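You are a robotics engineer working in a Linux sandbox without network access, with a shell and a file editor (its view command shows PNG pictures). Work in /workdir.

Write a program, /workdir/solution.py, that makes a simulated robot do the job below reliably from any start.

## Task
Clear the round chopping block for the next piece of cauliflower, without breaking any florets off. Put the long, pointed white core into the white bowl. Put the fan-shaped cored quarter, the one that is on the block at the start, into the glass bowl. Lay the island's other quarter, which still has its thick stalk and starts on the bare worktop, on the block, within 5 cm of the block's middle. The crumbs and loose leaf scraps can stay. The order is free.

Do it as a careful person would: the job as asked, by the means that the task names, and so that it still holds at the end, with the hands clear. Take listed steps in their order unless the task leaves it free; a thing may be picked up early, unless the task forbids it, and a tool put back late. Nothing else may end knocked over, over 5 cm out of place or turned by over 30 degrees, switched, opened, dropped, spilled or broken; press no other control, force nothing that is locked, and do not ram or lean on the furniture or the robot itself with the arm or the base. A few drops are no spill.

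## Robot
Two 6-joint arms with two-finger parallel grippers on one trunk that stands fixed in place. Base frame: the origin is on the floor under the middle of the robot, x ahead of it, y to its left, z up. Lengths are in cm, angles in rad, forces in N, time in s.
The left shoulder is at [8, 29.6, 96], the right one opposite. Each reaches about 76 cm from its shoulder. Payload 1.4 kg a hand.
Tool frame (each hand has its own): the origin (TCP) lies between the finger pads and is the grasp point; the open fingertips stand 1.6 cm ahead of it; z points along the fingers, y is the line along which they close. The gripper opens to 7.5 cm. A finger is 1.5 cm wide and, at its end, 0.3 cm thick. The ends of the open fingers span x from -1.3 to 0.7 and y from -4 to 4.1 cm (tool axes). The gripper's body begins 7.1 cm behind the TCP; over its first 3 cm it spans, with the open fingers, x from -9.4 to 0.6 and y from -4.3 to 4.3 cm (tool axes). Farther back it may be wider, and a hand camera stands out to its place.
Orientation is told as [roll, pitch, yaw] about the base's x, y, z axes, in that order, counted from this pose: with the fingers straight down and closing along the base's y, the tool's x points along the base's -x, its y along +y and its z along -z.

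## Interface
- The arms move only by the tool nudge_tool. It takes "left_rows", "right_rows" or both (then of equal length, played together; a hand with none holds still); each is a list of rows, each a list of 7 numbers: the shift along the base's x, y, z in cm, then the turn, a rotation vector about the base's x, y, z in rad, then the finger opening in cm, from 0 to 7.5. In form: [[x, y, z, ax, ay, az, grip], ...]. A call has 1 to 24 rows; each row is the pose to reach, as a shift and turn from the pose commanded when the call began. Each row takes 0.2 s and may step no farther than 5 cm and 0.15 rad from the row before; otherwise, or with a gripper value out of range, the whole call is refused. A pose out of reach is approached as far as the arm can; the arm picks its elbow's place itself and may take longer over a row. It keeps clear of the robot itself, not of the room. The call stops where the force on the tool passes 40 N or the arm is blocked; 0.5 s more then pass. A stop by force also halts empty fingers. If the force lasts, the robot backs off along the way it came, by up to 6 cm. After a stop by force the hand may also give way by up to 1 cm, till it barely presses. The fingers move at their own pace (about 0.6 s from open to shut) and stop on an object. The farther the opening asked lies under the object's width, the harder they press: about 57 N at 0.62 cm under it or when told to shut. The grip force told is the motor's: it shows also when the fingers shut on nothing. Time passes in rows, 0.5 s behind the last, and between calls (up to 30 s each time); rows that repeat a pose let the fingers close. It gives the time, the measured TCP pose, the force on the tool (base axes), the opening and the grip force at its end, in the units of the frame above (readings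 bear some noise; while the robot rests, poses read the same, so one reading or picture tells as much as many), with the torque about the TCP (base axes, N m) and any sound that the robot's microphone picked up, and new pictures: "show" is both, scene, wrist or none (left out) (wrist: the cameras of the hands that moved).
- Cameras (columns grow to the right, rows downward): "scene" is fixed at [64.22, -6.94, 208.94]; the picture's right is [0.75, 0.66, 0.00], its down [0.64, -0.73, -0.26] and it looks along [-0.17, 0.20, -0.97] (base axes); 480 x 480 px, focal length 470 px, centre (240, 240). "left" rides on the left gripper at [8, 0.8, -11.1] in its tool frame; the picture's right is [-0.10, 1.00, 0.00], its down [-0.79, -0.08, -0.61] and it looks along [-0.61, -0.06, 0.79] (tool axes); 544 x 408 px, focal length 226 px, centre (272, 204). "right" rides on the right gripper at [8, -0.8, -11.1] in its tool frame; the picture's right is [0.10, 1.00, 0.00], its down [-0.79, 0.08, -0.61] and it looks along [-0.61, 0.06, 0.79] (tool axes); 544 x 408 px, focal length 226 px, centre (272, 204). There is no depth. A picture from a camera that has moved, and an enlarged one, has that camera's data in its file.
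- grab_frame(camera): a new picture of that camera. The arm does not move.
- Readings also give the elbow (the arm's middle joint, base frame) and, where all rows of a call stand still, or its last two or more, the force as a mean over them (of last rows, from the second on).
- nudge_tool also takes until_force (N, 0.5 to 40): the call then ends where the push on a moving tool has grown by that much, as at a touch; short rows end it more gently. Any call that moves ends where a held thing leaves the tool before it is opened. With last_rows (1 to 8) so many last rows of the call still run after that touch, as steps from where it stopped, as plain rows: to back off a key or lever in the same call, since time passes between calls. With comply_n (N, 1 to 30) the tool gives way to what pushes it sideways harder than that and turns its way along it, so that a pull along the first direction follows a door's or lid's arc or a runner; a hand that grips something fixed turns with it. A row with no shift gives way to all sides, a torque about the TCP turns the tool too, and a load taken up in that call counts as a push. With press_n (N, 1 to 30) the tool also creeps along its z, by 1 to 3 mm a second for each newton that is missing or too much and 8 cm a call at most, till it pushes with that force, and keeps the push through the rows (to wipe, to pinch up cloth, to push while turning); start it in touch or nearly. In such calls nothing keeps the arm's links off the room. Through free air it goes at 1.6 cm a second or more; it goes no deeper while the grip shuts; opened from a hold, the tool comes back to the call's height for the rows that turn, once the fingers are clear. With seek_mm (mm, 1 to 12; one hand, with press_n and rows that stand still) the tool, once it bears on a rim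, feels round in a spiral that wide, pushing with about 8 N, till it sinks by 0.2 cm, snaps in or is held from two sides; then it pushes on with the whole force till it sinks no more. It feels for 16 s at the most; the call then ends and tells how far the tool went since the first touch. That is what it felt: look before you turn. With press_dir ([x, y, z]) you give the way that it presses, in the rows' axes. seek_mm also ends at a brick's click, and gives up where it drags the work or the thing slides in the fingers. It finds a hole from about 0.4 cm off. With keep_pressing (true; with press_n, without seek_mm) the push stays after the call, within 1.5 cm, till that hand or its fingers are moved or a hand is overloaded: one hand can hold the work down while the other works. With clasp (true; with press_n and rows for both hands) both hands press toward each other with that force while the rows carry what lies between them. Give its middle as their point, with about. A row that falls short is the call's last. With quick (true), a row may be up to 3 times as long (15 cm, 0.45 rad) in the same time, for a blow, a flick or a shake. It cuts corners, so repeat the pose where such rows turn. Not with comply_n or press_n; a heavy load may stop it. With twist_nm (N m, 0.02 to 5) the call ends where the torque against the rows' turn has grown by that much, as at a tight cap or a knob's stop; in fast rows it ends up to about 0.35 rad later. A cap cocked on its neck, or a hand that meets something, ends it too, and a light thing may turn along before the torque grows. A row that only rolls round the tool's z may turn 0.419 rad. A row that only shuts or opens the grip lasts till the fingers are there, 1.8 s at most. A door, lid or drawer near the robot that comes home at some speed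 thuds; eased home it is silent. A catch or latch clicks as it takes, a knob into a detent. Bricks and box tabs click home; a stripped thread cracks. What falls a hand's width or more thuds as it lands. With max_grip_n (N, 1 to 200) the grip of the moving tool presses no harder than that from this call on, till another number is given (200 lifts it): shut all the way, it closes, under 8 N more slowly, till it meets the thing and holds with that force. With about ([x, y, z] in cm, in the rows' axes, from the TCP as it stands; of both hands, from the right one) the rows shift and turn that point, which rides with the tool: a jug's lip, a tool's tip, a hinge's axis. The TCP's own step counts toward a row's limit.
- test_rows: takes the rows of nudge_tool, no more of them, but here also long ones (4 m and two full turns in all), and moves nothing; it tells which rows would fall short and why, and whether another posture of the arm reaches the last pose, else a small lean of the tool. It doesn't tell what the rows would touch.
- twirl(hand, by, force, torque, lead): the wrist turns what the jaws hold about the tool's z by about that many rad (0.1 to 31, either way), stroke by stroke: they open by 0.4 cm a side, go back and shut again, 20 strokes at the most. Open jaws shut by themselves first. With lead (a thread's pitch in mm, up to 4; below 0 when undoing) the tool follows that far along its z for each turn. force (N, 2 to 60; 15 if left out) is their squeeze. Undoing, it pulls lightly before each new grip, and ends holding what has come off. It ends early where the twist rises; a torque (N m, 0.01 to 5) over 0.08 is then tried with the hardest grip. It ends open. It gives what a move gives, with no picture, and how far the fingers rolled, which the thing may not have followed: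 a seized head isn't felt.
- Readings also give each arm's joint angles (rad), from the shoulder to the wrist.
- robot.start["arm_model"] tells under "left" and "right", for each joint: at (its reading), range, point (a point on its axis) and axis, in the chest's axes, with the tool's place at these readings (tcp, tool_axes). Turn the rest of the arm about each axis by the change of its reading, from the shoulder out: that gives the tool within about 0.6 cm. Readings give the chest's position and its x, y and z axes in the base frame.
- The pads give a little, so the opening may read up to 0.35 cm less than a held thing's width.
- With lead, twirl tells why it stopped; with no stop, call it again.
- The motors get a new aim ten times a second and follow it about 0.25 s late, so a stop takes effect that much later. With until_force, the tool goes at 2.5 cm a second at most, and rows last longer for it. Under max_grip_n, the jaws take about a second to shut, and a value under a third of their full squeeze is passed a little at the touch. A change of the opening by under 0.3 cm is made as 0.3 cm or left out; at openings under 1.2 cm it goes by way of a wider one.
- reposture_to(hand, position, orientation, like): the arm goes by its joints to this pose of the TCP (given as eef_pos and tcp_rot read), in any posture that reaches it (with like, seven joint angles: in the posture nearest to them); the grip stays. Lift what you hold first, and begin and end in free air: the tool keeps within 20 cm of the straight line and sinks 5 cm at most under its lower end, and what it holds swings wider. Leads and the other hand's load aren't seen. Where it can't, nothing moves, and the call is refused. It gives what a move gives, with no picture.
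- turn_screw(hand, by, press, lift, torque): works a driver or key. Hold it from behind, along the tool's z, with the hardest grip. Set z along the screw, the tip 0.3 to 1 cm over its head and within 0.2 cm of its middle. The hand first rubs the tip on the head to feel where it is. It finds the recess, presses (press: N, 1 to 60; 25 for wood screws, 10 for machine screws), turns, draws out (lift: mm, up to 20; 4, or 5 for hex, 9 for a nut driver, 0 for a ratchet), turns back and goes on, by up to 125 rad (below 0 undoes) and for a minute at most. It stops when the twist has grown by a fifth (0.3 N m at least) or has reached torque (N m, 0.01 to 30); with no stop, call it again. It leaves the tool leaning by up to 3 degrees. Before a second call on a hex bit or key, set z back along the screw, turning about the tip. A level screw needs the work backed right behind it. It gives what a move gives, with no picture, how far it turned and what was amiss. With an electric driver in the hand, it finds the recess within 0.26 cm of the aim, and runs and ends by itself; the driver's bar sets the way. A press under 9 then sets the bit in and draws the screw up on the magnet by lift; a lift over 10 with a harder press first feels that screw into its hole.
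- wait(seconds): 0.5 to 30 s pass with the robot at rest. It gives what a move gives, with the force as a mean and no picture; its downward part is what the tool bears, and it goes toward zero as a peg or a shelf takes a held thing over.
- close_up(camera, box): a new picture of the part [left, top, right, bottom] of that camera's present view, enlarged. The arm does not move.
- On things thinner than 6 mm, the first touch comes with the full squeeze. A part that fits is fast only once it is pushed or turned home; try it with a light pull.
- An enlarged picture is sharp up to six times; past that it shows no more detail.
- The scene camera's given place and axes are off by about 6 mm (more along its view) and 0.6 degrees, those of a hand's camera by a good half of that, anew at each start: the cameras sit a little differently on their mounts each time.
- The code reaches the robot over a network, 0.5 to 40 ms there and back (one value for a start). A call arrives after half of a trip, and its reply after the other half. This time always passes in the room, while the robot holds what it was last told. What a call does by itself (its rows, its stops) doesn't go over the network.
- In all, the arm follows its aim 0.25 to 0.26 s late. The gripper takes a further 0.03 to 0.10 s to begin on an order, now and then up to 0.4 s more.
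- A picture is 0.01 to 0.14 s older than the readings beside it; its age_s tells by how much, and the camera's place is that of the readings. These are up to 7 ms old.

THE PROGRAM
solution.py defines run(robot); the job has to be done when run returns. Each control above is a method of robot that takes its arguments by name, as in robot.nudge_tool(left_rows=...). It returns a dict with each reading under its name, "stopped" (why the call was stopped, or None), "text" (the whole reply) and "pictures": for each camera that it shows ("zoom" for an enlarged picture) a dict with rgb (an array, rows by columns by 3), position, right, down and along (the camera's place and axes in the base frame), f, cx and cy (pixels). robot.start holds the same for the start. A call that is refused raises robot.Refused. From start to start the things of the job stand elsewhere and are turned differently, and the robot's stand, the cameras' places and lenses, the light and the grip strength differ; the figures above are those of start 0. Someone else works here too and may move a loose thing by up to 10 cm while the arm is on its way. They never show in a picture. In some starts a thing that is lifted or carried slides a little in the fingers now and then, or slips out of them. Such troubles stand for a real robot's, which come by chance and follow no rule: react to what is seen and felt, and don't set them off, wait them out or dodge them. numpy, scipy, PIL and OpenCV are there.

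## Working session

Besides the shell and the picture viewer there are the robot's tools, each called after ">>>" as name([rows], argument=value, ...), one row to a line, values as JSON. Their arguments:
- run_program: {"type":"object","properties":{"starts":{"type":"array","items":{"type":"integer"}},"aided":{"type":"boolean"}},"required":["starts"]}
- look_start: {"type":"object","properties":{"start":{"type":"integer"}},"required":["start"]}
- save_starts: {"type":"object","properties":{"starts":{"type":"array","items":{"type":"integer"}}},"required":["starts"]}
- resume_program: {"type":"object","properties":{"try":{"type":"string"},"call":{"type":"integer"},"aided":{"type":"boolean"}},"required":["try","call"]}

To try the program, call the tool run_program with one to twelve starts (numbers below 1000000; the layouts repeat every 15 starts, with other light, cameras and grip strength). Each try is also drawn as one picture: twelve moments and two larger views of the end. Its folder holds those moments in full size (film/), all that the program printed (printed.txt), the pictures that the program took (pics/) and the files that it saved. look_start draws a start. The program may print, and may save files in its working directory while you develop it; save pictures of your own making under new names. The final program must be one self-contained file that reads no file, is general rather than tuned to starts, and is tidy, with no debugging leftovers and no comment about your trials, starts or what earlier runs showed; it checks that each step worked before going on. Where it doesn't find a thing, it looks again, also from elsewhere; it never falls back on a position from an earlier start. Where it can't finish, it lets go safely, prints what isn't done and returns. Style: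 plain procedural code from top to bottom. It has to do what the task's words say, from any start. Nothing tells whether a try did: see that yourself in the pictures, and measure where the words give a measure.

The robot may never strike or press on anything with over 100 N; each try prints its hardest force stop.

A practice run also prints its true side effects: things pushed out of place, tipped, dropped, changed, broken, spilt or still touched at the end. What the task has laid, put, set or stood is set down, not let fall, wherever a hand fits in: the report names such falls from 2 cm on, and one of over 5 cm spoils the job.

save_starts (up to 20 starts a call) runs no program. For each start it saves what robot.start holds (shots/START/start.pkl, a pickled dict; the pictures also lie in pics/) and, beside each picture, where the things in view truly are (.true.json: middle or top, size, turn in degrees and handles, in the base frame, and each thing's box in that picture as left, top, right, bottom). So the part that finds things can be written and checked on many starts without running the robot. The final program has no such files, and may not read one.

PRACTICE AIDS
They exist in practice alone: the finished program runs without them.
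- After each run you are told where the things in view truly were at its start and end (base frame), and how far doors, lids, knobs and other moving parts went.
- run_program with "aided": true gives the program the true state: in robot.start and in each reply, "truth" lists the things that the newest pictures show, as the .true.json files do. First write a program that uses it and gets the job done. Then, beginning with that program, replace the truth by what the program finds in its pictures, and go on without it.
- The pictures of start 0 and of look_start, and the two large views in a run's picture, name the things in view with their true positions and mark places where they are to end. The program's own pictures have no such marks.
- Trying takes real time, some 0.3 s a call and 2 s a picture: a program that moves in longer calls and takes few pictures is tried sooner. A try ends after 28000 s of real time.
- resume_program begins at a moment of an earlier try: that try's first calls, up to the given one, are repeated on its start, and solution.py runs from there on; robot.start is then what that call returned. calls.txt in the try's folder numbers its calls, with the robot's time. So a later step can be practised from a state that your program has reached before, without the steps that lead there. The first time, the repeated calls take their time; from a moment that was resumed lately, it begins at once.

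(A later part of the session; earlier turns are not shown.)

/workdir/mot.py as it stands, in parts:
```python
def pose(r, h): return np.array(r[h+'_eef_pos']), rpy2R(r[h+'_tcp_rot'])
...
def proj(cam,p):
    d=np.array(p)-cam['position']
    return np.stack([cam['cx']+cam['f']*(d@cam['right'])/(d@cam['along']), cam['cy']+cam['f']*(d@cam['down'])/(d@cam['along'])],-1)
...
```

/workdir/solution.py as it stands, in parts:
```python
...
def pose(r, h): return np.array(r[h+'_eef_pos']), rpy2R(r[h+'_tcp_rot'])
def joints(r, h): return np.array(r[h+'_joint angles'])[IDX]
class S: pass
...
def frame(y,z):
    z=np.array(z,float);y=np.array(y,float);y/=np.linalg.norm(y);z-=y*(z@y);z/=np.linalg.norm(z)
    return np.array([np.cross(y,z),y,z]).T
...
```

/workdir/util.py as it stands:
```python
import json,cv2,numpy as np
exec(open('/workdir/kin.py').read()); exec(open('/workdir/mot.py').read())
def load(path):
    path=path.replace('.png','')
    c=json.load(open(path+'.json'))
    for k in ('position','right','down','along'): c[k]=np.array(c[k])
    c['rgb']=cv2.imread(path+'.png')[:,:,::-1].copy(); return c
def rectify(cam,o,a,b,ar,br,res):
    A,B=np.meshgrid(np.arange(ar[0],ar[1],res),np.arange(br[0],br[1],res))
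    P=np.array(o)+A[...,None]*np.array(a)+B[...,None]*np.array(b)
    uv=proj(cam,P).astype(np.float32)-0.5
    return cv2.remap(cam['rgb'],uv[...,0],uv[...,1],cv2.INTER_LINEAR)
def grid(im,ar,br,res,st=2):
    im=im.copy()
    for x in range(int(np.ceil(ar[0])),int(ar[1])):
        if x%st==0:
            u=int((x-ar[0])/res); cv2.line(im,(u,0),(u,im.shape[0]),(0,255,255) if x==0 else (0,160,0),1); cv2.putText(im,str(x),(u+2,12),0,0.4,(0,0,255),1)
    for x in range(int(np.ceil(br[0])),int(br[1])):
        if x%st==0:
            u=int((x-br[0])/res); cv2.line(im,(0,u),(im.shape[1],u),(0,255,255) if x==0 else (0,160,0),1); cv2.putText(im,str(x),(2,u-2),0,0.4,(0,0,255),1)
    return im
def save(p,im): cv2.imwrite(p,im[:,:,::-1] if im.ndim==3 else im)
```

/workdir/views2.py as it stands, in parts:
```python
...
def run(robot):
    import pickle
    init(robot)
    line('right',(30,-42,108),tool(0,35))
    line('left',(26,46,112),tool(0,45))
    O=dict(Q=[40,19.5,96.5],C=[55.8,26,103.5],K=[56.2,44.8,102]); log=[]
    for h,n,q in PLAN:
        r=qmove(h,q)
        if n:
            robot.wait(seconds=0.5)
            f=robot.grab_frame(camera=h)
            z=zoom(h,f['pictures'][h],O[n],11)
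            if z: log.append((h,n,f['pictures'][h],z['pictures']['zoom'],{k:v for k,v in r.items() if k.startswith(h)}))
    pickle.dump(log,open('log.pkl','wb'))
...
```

View /workdir/tmp/a.png

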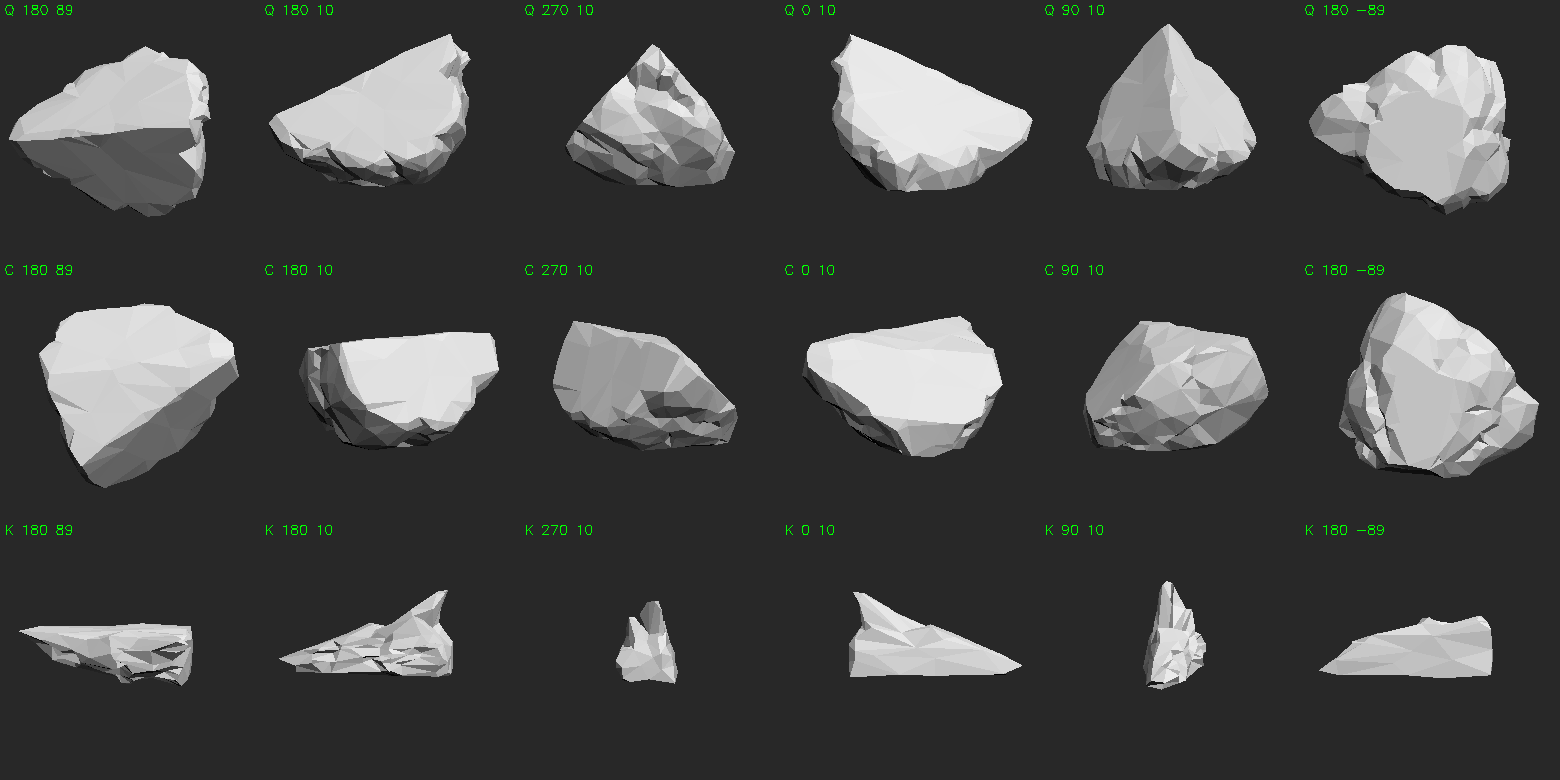

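```bash
cd /workdir; cat > t1.py <<'E'
from util import *
import pickle
ims=[]
for s in (0,3,4,5,6,7,9,11,12,14,16,19):
    st=pickle.load(open(f'shots/{s}/start.pkl','rb')); c=st['pictures']['scene']
    c={k:(np.array(v) if k in('position','right','down','along') else v) for k,v in c.items()}
    im=rectify(c,[0,0,100],[0,-1,0],[-1,0,0],(-70,70),(-100,-15),0.27); cv2.putText(im,str(s),(4,16),0,.6,(0,255,0),2); ims.append(im)
print({k:type(v) for k,v in st['pictures']['scene'].items()})
save('tmp/a.png',np.vstack([np.hstack(ims[i:i+3]) for i in range(0,12,3)]))
E
python t1.py
```

```text
{'position': <class 'numpy.ndarray'>, 'right': <class 'numpy.ndarray'>, 'down': <class 'numpy.ndarray'>, 'along': <class 'numpy.ndarray'>, 'f': <class 'float'>, 'cx': <class 'float'>, 'cy': <class 'float'>, 'age_s': <class 'float'>, 'rgb': <class 'numpy.ndarray'>}
```

View /workdir/tmp/a.png

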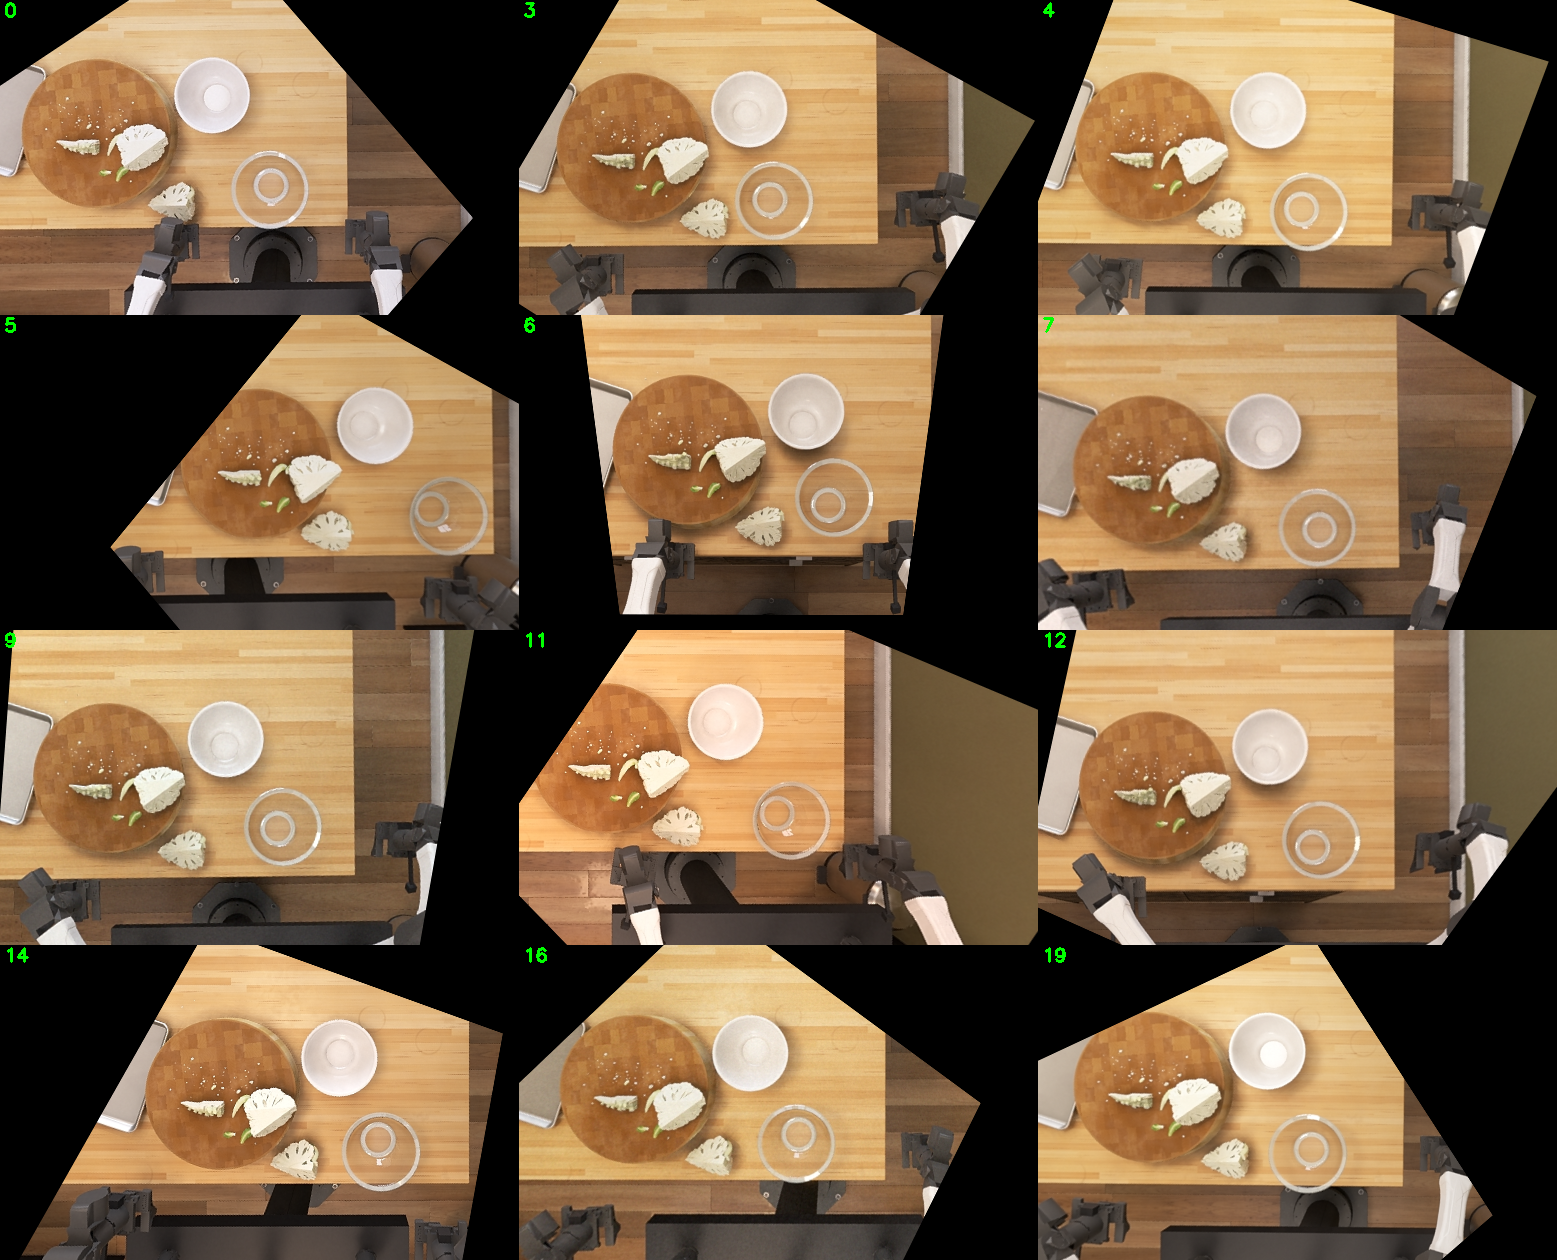

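```bash
cd /workdir; cat > t1.py <<'E'
from util import *
import pickle,time
RES=.3
def ring(c,z,R,d,resp,box=((20,110),(-80,80))):
    X,Y=np.meshgrid(np.arange(box[0][0]-R-d-1,box[0][1]+R+d+1,RES),np.arange(box[1][0]-R-d-1,box[1][1]+R+d+1,RES),indexing='ij')
    uv=(proj(c,np.dstack([X,Y,X*0+z]))-.5).astype(np.float32); L=np.log(c['rgb'].astype(np.float32)+10)
    W=cv2.remap(L[...,0]-L[...,2],uv[...,0],uv[...,1],1,borderValue=np.nan); W=cv2.GaussianBlur(W,(3,3),.7)
    m=int((R+d+1)/RES); S=0
    def at(r,a):
        i,j=m+int(round(r*np.cos(a)/RES)),m+int(round(r*np.sin(a)/RES)); return W[i:i+W.shape[0]-2*m,j:j+W.shape[1]-2*m]
    for a in np.arange(72)*np.pi/36: S=S+np.nan_to_num(np.clip(resp(at(R-d,a),at(R,a),at(R+d,a)),0,1))/72
    S=cv2.GaussianBlur(S,(0,0),1.5)
    i,j=np.unravel_index(S.argmax(),S.shape); S2=S.copy(); cv2.circle(S2,(int(j),int(i)),10,0,-1)
    return np.array([X[i+m,j+m],Y[i+m,j+m]]),S.max(),S2.max()
for s in range(0,20):
    c=pickle.load(open(f'shots/{s}/start.pkl','rb'))['pictures']['scene']
    T={t['name']:t.get('centre',t.get('top')) for t in json.load(open(f'shots/{s}/pics/000_scene.true.json'))['things']}
    t0=time.time(); o=''
    for n,z,Rs,d,f in (('chopping block',99.2,(18.3,19,19.4,19.8,20.2),.6,lambda a,b,c:(a-c)/.25),('white bowl',100.5,(9.8,10.1,10.4),.8,lambda a,b,c:(c-a)/.4),('glass bowl',100.8,(9.6,9.9,10.2),.9,lambda a,b,c:(np.minimum(a,c)-b)/.2)):
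        r=[ring(c,z,R,d,f) for R in Rs]; k=np.argmax([x[1] for x in r]); o+=f' | {Rs[k]} {(r[k][0]-T[n][:2]).round(1)} {r[k][1]:.2f} {r[k][2]:.2f}'
    print(s,o,round(time.time()-t0,1))
E
python t1.py
```

```text
0  | 20.2 [-0.8 -0.4] 0.75 0.33 | 10.1 [-0.6 -0.2] 0.83 0.47 | 9.9 [-0.2 -0.2] 0.48 0.10 0.5
1  | 20.2 [-0.3  1. ] 0.75 0.32 | 10.4 [-0.1  0.6] 0.91 0.63 | 9.9 [-0.2  0.3] 0.53 0.11 0.5
2  | 20.2 [0.6 0.4] 0.75 0.29 | 10.1 [0.5 0.6] 0.88 0.52 | 9.9 [0.6 0.6] 0.54 0.11 0.4
3  | 20.2 [0.3 0.1] 0.74 0.29 | 10.4 [ 0.5 -0. ] 0.89 0.71 | 9.9 [ 0.8 -0. ] 0.53 0.10 0.4
4  | 20.2 [0.6 0.1] 0.75 0.31 | 10.4 [ 0.2 -0. ] 0.87 0.69 | 9.9 [0.4 0.5] 0.52 0.10 0.4
5  | 20.2 [0.  1.1] 0.48 0.30 | 10.4 [0.2 1. ] 0.92 0.73 | 9.9 [0.5 1. ] 0.44 0.10 0.4
6  | 20.2 [-0.8 -0.2] 0.74 0.29 | 10.4 [-1.2 -0.3] 0.89 0.75 | 9.9 [-1.1 -0.2] 0.54 0.12 0.4
7  | 19.8 [-1.4  1.1] 0.71 0.30 | 10.1 [-1.3  1.2] 0.87 0.53 | 9.9 [-0.7  1.1] 0.48 0.09 0.4
8  | 20.2 [1.2 0.7] 0.69 0.28 | 10.4 [ 0.8 -0. ] 0.89 0.66 | 9.9 [ 0.8 -0. ] 0.51 0.12 0.4
9  | 20.2 [0.3 1.3] 0.73 0.28 | 10.4 [0.5 1.2] 0.88 0.76 | 9.9 [0.9 1.2] 0.53 0.10 0.4
10  | 20.2 [0.  0.1] 0.73 0.30 | 10.4 [-0.1 -0. ] 0.89 0.69 | 9.9 [ 0.3 -0. ] 0.51 0.11 0.4
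11  | 20.2 [0.4 1.4] 0.45 0.31 | 10.4 [0.3 1.6] 0.91 0.74 | 9.9 [0.6 1.8] 0.49 0.12 0.4
12  | 19.8 [-1.4 -0.7] 0.73 0.31 | 10.4 [-1.6 -0.6] 0.86 0.76 | 9.9 [-1.1 -0.3] 0.52 0.12 0.4
13  | 19.8 [-1.4  0.5] 0.73 0.28 | 10.1 [-1.3  0.6] 0.87 0.54 | 9.9 [-0.9  0.6] 0.51 0.12 0.5
14  | 20.2 [-0.3  1. ] 0.70 0.30 | 10.4 [-0.4  0.6] 0.88 0.69 | 9.9 [-0.2  0.5] 0.54 0.13 0.5
15  | 20.2 [-0.2  0.5] 0.75 0.29 | 10.4 [0.  0.4] 0.88 0.68 | 9.9 [0.4 0.1] 0.52 0.12 0.5
16  | 20.2 [ 1.2 -0.5] 0.76 0.33 | 10.4 [ 0.8 -0.3] 0.86 0.67 | 9.9 [ 1.  -0.3] 0.51 0.12 0.5
17  | 20.2 [-0.3  2.5] 0.74 0.32 | 10.1 [-0.7  2.4] 0.88 0.51 | 9.9 [-0.6  2.4] 0.50 0.10 0.5
18  | 20.2 [-0.3  1. ] 0.65 0.29 | 10.4 [-0.4  0.9] 0.89 0.68 | 9.9 [-0.4  0.9] 0.53 0.11 0.5
19  | 20.2 [1.8 0.7] 0.60 0.30 | 10.4 [1.4 0.3] 0.87 0.53 | 9.9 [1.3 0.5] 0.46 0.10 0.4
```

```bash
cd /workdir; cat > t2.py <<'E'
from util import *
import pickle,glob
T={t['name']:t.get('centre',t.get('top')) for t in json.load(open('shots/13/pics/000_scene.true.json'))['things']}
print(T['glass bowl'])
L=[]
for f in sorted(glob.glob('runs/007_start13/pics/*_left.png')+glob.glob('runs/007_start13/pics/*_right.png')):
    c=load(f)
    for n in ('white bowl','glass bowl'):
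        o=np.array(T[n]); d=c['position']-o; u,v=proj(c,o)
        if (o-c['position'])@c['along']>10 and 70<u<474 and 40<v<300: L.append((n,round(np.degrees(np.arcsin(d[2]/np.linalg.norm(d)))),f))
ims=[]
for n in ('white bowl','glass bowl'):
    l=sorted(x for x in L if x[0]==n)[:4]; print(l)
    for _,_,f in l:
        c=load(f); o=np.array(T[n]); d=o-c['position']; d[2]=0; d/=np.linalg.norm(d); a=np.cross(d,[0,0,1])
        im=rectify(c,[o[0],o[1],91.4],a,[0,0,-1],(-14,14),(-14,4),.07); ims.append(grid(im,(-14,14),(-14,4),.07))
while len(ims)%4: ims.append(ims[0]*0)
save('tmp/a.png',np.vstack([np.hstack(ims[i:i+4]) for i in range(0,len(ims),4)]))
E
python t2.py
```

```text
[42.7, -9.6, 96.1]
[('white bowl', 2, 'runs/007_start13/pics/170_left.png'), ('white bowl', 6, 'runs/007_start13/pics/176_left.png'), ('white bowl', 9, 'runs/007_start13/pics/133_left.png'), ('white bowl', 11, 'runs/007_start13/pics/055_left.png')]
[('glass bowl', 2, 'runs/007_start13/pics/170_left.png'), ('glass bowl', 11, 'runs/007_start13/pics/182_left.png'), ('glass bowl', 14, 'runs/007_start13/pics/165_left.png'), ('glass bowl', 17, 'runs/007_start13/pics/155_left.png')]
```

View /workdir/tmp/a.png

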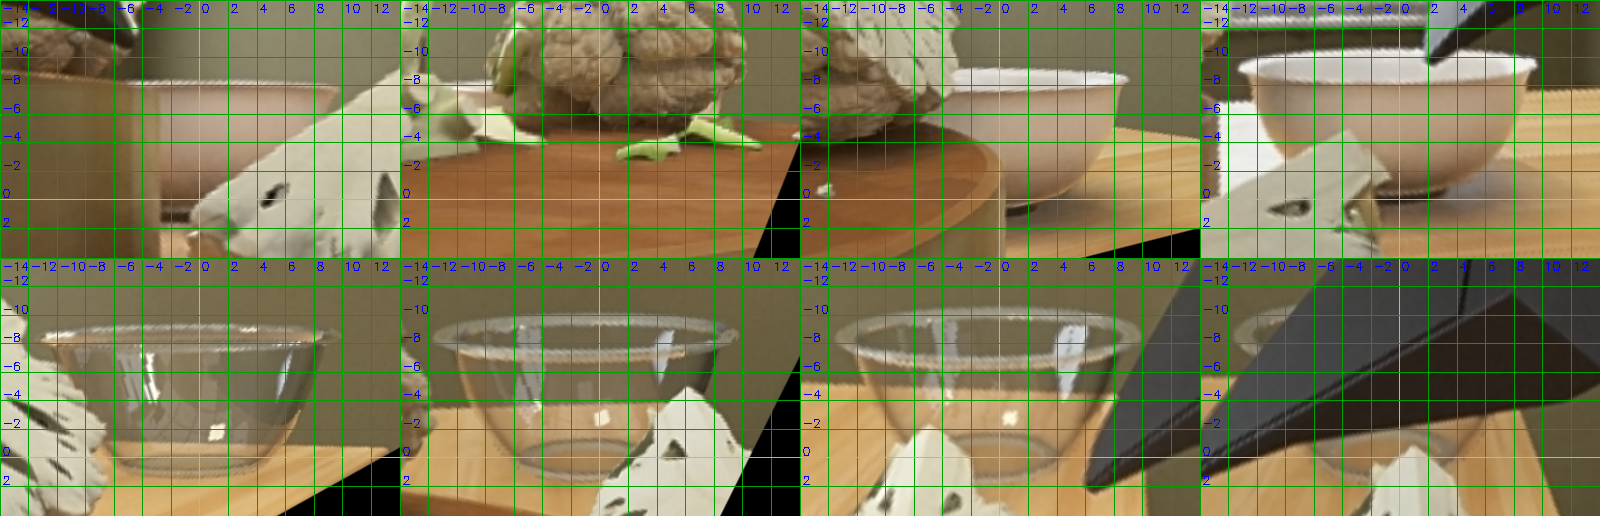

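```bash
cd /workdir; cat > t3.py <<'E'
from util import *
import pickle
ims=[];acc={}
for s in range(20):
    st=pickle.load(open(f'shots/{s}/start.pkl','rb'))
    for h in ('left','right'):
        c=st['pictures'][h]; p,R=pose(st,h)
        if s<3: print(h,((c['position']-p)@R).round(2),(c['along']@R).round(3),c['f'],c['rgb'].shape,st[h+'_width'])
        im=rectify(c,p+R[:,0]*0.7,R[:,1],-R[:,2],(-8,8),(-4,6),.02)
        acc.setdefault(h,[]).append(im)
for h in acc:
    A=np.array(acc[h]); k=A.reshape(20,-1).mean(1).argmax()
    g=lambda im:grid(np.uint8(255*(im/255.)**.6),(-8,8),(-4,6),.02,1)
    ims.append(np.hstack([g(np.median(A,0)),g(A[k])]))
save('tmp/a.png',np.vstack(ims))
E
python t3.py
```

```text
left [  8.08   0.72 -11.03] [-0.609 -0.06   0.791] 225.7 (408, 544, 3) 7.51
right [  8.05  -0.76 -11.12] [-0.61   0.059  0.79 ] 225.7 (408, 544, 3) 7.51
left [  8.     0.67 -11.  ] [-0.609 -0.057  0.791] 225.7 (408, 544, 3) 7.51
right [  8.05  -0.77 -11.13] [-0.609  0.062  0.791] 225.7 (408, 544, 3) 7.51
left [  8.03   0.87 -11.02] [-0.611 -0.059  0.789] 225.7 (408, 544, 3) 7.5
right [  8.    -0.82 -11.15] [-0.61   0.059  0.79 ] 225.7 (408, 544, 3) 7.5
```

View /workdir/tmp/a.png

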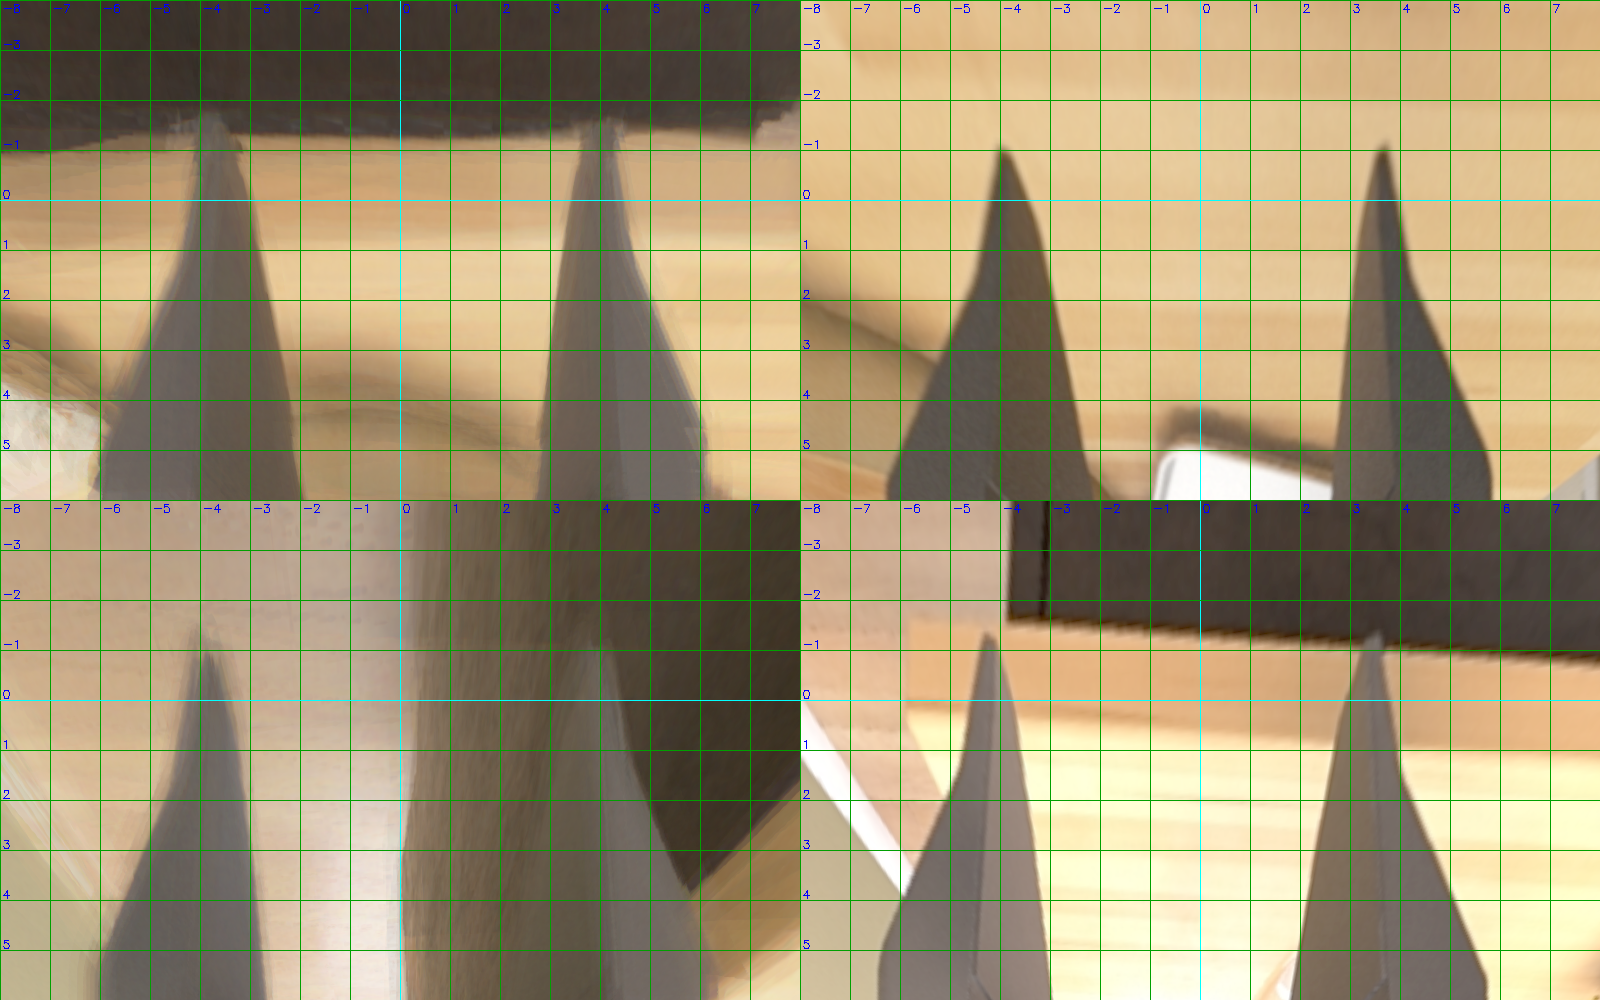

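```bash
cd /workdir
cat > p0_head.py <<'E'
"""Clears the chopping block: the cored quarter goes into the glass bowl, the core into the white
bowl, and the quarter with the stalk onto the middle of the block.

The world frame is the base frame as the scene camera sees it. Lengths are in cm, angles in rad,
and poses are 4 x 4 matrices. Each piece is found by fitting the outline of its shape to a picture;
the same fits tell a Kalman filter how far the hands truly lie from their readings.
"""
from types import SimpleNamespace

import cv2
import numpy as np
from scipy import ndimage
from scipy.spatial import ConvexHull
from scipy.spatial.transform import Rotation

WORKTOP = 91.4
BLOCK_TOP = 99.2
BLOCK_RADIUS = 20.1
# The inside of either bowl, from its middle to the edge of its lip: radius and height.
BOWL_RADII = np.array([0.0, 4.0, 5.4, 6.6, 7.6, 8.3, 8.9, 9.4, 10.4])
BOWL_HEIGHTS = WORKTOP + np.array([0.9, 0.9, 1.5, 2.8, 4.6, 6.6, 8.6, 9.3, 9.3])
BOWLS = ("glass bowl", "white bowl")
GOALS = {"cored quarter": "glass bowl", "core": "white bowl", "stalk quarter": "block"}

SIDES = {"left": 1, "right": -1}
OPEN = 7.5
GRIP_FORCE = 28
# Joints, alike for both arms: yaw, shoulder, elbow, wrist pitch, wrist swing, roll.
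LOWEST = np.array([-1.7, -1.5, 0.4, -1.53, -1.45, -2.05])
HIGHEST = np.array([1.7, 2.05, 3.05, 1.53, 1.45, 2.05])

# What the filter estimates: joint offsets, shifts of the hand cameras on their mounts, the shift
# from the base frame to the world frame, and a correction to the pose of the piece in work.
JOINTS = {"left": slice(0, 6), "right": slice(6, 12)}
MOUNT = {"left": slice(12, 15), "right": slice(15, 18)}
SHIFT = slice(18, 21)
PIECE = slice(21, 27)
JOINT_SPREAD = np.radians([1.5, 1.5, 1.5, 3.0, 3.0, 3.5])

E
cat > mkshapes.py <<'E'
import pickle,numpy as np,textwrap
M=pickle.load(open('tmp/mesh.pkl','rb')); N={'C':'cored quarter','K':'core','Q':'stalk quarter'}
o='# Points on the surface of each piece (x, y, z in mm from its centre of mass, lying cut side up).\nSURFACES = {\n'
for k,n in N.items():
    V=np.round(M[k]['V']*10).astype(int); V=V[np.lexsort(V.T)]
    o+=f'    "{n}": """\n'+textwrap.fill(' '.join(','.join(map(str,v)) for v in V),100,initial_indent=' '*8,subsequent_indent=' '*8,break_on_hyphens=False)+'""",\n'
o+='}\n\n'+open('grasps.txt').read()+'\n'
open('p1_shapes.py','w').write(o)
E
cat > p2_geom.py <<'E'

# ---------------------------------------------------------------- geometry

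def unit(vectors):
    return vectors / (np.linalg.norm(vectors, axis=-1, keepdims=True) + 1e-12)


def pose(position=(0, 0, 0), turn=(0, 0, 0)):
    """Poses from positions and rotation vectors."""
    position, turn = np.broadcast_arrays(np.array(position, float), np.array(turn, float))
    poses = np.tile(np.eye(4), position.shape[:-1] + (1, 1))
    poses[..., :3, :3] = Rotation.from_rotvec(turn.copy()).as_matrix()
    poses[..., :3, 3] = position
    return poses


def apply(poses, points):
    return points @ np.swapaxes(poses[..., :3, :3], -1, -2) + poses[..., None, :3, 3]


def nudged(poses, step):
    """The poses shifted by step[:3] and turned on the spot by step[3:]."""
    step = np.array(step, float)
    moved = pose(turn=step[..., 3:]) @ poses
    moved[..., :3, 3] = poses[..., :3, 3] + step[..., :3]
    return moved


def step_between(start, end):
    turn = Rotation.from_matrix(end[..., :3, :3] @ np.swapaxes(start[..., :3, :3], -1, -2))
    return np.concatenate([end[..., :3, 3] - start[..., :3, 3], turn.as_rotvec()], -1)


def directions(count):
    """Unit vectors spread evenly over the sphere."""
    z = 1 - (2 * np.arange(count) + 1) / count
    angle = 2.39996 * np.arange(count)
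    return np.c_[np.sqrt(1 - z * z) * np.cos(angle), np.sqrt(1 - z * z) * np.sin(angle), z]


def piece_mesh(name):
    """Corners and outward triangles of a piece, whose whole surface faces away from its centre."""
    corners = np.array(SURFACES[name].replace(",", " ").split(), float).reshape(-1, 3) / 10
    rays = unit(corners / ([1, 3, 1] if name == "core" else 1))
    faces = ConvexHull(rays).simplices
    return corners, np.where(np.linalg.det(rays[faces])[:, None] > 0, faces, faces[:, ::-1])


def finger_mesh():
    """The sides of the open fingers that a hand camera sees, in the tool frame."""
    edge = np.array([[0.7, 6.0, -4.6], [0.7, 4.55, -1.3], [0.7, 4.22, 0], [0.6, 3.95, 1.4],
                     [-0.6, 3.8, 1.55], [-4.5, 3.95, -1.6]])
    fan = np.array([[5, k, k + 1] for k in range(4)])
    return np.vstack([edge, edge * [1, -1, 1]]), np.vstack([fan, fan[:, ::-1] + 6])


# ---------------------------------------------------------------- arms

TOOL_AXES = pose(turn=(0, np.pi / 2, 0))
WRIST_TO_TOOL = TOOL_AXES @ pose((4.4, 0, 16.64))
UPPER_ARM, FOREARM, FOREARM_BEND, WRIST_LINK = 26.4, 25.224, 0.2402, 7.4


def forward(hand, joints):
    """The tool's pose, and the places of shoulder, elbow and wrist."""
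    yaw, lift, bend, nod, swing, roll = np.moveaxis(joints, -1, 0)
    fore = lift + bend - np.pi / 2
    tilts = np.stack([0 * lift, lift - np.pi / 2, fore - FOREARM_BEND, fore + nod], -1)
    lengths = [2, UPPER_ARM, FOREARM, WRIST_LINK]
    out = np.cumsum(lengths * np.cos(tilts), -1)
    up = -np.cumsum(lengths * np.sin(tilts), -1)
    chain = np.stack([out * np.cos(yaw)[..., None], out * np.sin(yaw)[..., None], up], -1)
    chain += [6, 30 * SIDES[hand], 96]
    wrist = pose(chain[..., 3, :], yaw[..., None] * [0, 0, 1])
    angles = np.stack([fore + nod, swing, roll], -1)
    wrist[..., :3, :3] = wrist[..., :3, :3] @ Rotation.from_euler("YZX", angles).as_matrix()
    return wrist @ WRIST_TO_TOOL, chain[..., :3, :]


def inverse(hand, tool):
    """The joints for a tool pose; out of reach, the elbow's angle lies beyond its limit."""
    wrist = tool @ np.linalg.inv(WRIST_TO_TOOL)
    x, y, z = np.moveaxis(wrist[..., :3, 3] - [6, 30 * SIDES[hand], 96], -1, 0)
    yaw = np.arctan2(y, x)
    in_plane = pose(turn=yaw[..., None] * [0, 0, -1]) @ wrist
    pitch, swing, roll = np.moveaxis(Rotation.from_matrix(in_plane[..., :3, :3]).as_euler("YZX"), -1, 0)
    out, up = np.hypot(x, y) - 2 - WRIST_LINK * np.cos(pitch), z + WRIST_LINK * np.sin(pitch)
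    cosine = (out ** 2 + up ** 2 - UPPER_ARM ** 2 - FOREARM ** 2) / (2 * UPPER_ARM * FOREARM)
    fold = np.arccos(np.clip(cosine, -1, 1))
    lift = np.arctan2(out, up) - np.arctan2(FOREARM * np.sin(fold), UPPER_ARM + FOREARM * np.cos(fold))
    bend = fold + FOREARM_BEND - np.maximum(cosine - 1, 0)
    return np.stack([yaw, lift, bend, pitch - lift - bend + np.pi / 2, swing, roll], -1)


def joint_room(joints):
    return np.minimum(joints - LOWEST, HIGHEST - joints).min(-1)


def read_joints(job, hand):
    yaw, lift, _, bend, nod, swing, roll = job.reading[hand + "_joint angles"]
    side = SIDES[hand]
    return np.array([-side * yaw, lift, bend, nod, side * (swing - np.pi / 2), -side * roll])


def true_pose(job, hand, joints=None, state=None):
    """Where the tool is in the world when the joints read so."""
    joints = read_joints(job, hand) if joints is None else joints
    state = job.state if state is None else state
    return pose(state[SHIFT]) @ forward(hand, joints + state[JOINTS[hand]])[0]


def joints_for(job, hand, tool):
    """What the joints read when the tool has this pose in the world."""
    return inverse(hand, pose(-job.state[SHIFT]) @ tool) - job.state[JOINTS[hand]]


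def gripper_balls(opening):
    """Balls (x, y, z, radius) that fill the gripper and its camera, in the tool frame."""
    balls = [(x, side * (opening / 2 + radius), z, radius)
             for z, radius, back, count in ((1.4, 0.15, -0.7, 2), (0.3, 0.22, -1.8, 3), (-1.2, 0.42, -3.3, 3),
                                            (-2.7, 0.72, -4.9, 4), (-4.1, 1.05, -6.7, 4), (-5.4, 1.35, -9.4, 5))
             for x in np.linspace(0.7 - radius, back + radius, count) for side in (-1, 1)]
    balls += [(x, y, -7.3, 1.3) for x in (-8.3, -5.7, -3.2, -0.7) for y in (-3.1, 0, 3.1)]
    balls += [(-4.4, 0, -10.5, 3.2), (-4.4, 0, -13.5, 3.2), (-4.4, 0, -17, 3.8), (-4.4, 0, -20, 3.8),
              (1.5, 0, -12, 1.2), (4.5, 0, -12, 1.2), (8.4, 0, -12, 2.4)]
    return np.array(balls)


def arm_balls(job, hand, joints, opening=OPEN):
    """Centres in the world, and radii, of balls that fill the gripper and the forearm."""
    tool, chain = forward(hand, joints + job.state[JOINTS[hand]])
    gripper = gripper_balls(opening)
    share = np.linspace(0, 1, 7)[:, None]
    forearm = chain[..., 1:2, :] * (1 - share) + chain[..., 2:3, :] * share
    centres = np.concatenate([apply(tool, gripper[:, :3]), forearm], -2) + job.state[SHIFT]
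    return centres, np.r_[gripper[:, 3], np.full(len(share), 4.8)]

E
cat > grasps.txt <<'E'
GRASPS = {}
E
cat > build.sh <<'E'
#!/bin/bash
cd /workdir; python mkshapes.py; cat p0_head.py p1_shapes.py p2_geom.py p3_vision.py p4_plan.py p5_job.py $@ > solution.py
E
chmod +x build.sh; touch p3_vision.py p4_plan.py p5_job.py; ./build.sh
cat > t4.py <<'E'
from solution import *
import pickle
log=pickle.load(open('runs/007_start13/log.pkl','rb')); print(type(log),len(log),type(log[0]), [type(x) for x in log[0]] if not isinstance(log[0],dict) else list(log[0]))
for s in range(6):
    st=pickle.load(open(f'shots/{s}/start.pkl','rb')); job=SimpleNamespace(reading=st,state=np.zeros(27))
    for h in SIDES:
        q=read_joints(job,h); T=true_pose(job,h); R=Rotation.from_euler('xyz',st[h+'_tcp_rot']).as_matrix()@np.diag([-1,1,-1.]); T2=np.eye(4); T2[:3,:3]=R; T2[:3,3]=st[h+'_eef_pos']
        c=st['pictures'][h]
        print(q.round(2),step_between(T,T2).round(3),abs(inverse(h,T)-q).max().round(4),((c['position']-T[:3,3])@T[:3,:3]).round(2),(c['along']@T[:3,:3]).round(3))
E
python t4.py
```

```text
<class 'list'> 48 <class 'tuple'> [<class 'str'>, <class 'str'>, <class 'dict'>, <class 'dict'>, <class 'dict'>]
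[-0.19  0.13  2.06  0.96 -0.   -0.19] [-0.009 -0.003 -0.012 -0.001 -0.     0.   ] 0.0 [  8.09   0.73 -11.01] [-0.609 -0.06   0.791]
[ 0.    0.14  2.07  0.94  0.01 -0.  ] [-0.014  0.033  0.002  0.     0.002  0.003] 0.0 [  8.04  -0.75 -11.13] [-0.609  0.061  0.791]
[ 0.63  0.02  1.58  1.53 -0.    0.62] [ 0.046  0.024  0.02  -0.001 -0.    -0.002] 0.0 [  7.96   0.72 -11.01] [-0.61  -0.059  0.79 ]
[-0.29  0.46  1.65  1.04  0.01 -0.3 ] [-0.003  0.032  0.046 -0.001 -0.     0.   ] 0.0 [  8.06  -0.73 -11.18] [-0.609  0.06   0.791]
[0.63 0.02 1.58 1.53 0.01 0.62] [ 0.024 -0.003  0.003 -0.     0.    -0.002] 0.0 [  8.     0.88 -11.02] [-0.611 -0.061  0.79 ]
[-0.29  0.45  1.64  1.03 -0.01 -0.3 ] [ 0.007  0.009  0.003  0.    -0.001  0.002] 0.0 [  8.01  -0.82 -11.14] [-0.611  0.061  0.789]
[0.63 0.02 1.58 1.53 0.01 0.63] [ 0.018 -0.007  0.025  0.    -0.    -0.   ] 0.0 [  7.95   0.79 -11.03] [-0.609 -0.058  0.791]
[-0.29  0.45  1.64  1.04 -0.01 -0.29] [-0.018 -0.024 -0.012 -0.     0.    -0.002] 0.0 [  8.11  -0.81 -11.12] [-0.608  0.06   0.792]
[0.63 0.02 1.58 1.54 0.   0.62] [ 0.02  -0.023  0.011  0.    -0.001  0.   ] 0.0 [  7.98   0.85 -11.02] [-0.609 -0.061  0.791]
[-0.29  0.45  1.65  1.04  0.   -0.3 ] [ 0.029  0.012  0.026 -0.001 -0.     0.001] 0.0 [  8.04  -0.82 -11.14] [-0.609  0.059  0.791]
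[ 0.    0.08  1.53  1.53 -0.01  0.  ] [ 0.003  0.022  0.03  -0.    -0.    -0.   ] 0.0 [  8.07   0.85 -11.06] [-0.61  -0.059  0.79 ]
[-0.63  0.02  1.58  1.53 -0.01 -0.63] [ 0.007 -0.015 -0.021  0.     0.     0.   ] 0.0 [  7.99  -0.81 -11.11] [-0.609  0.06   0.791]
```

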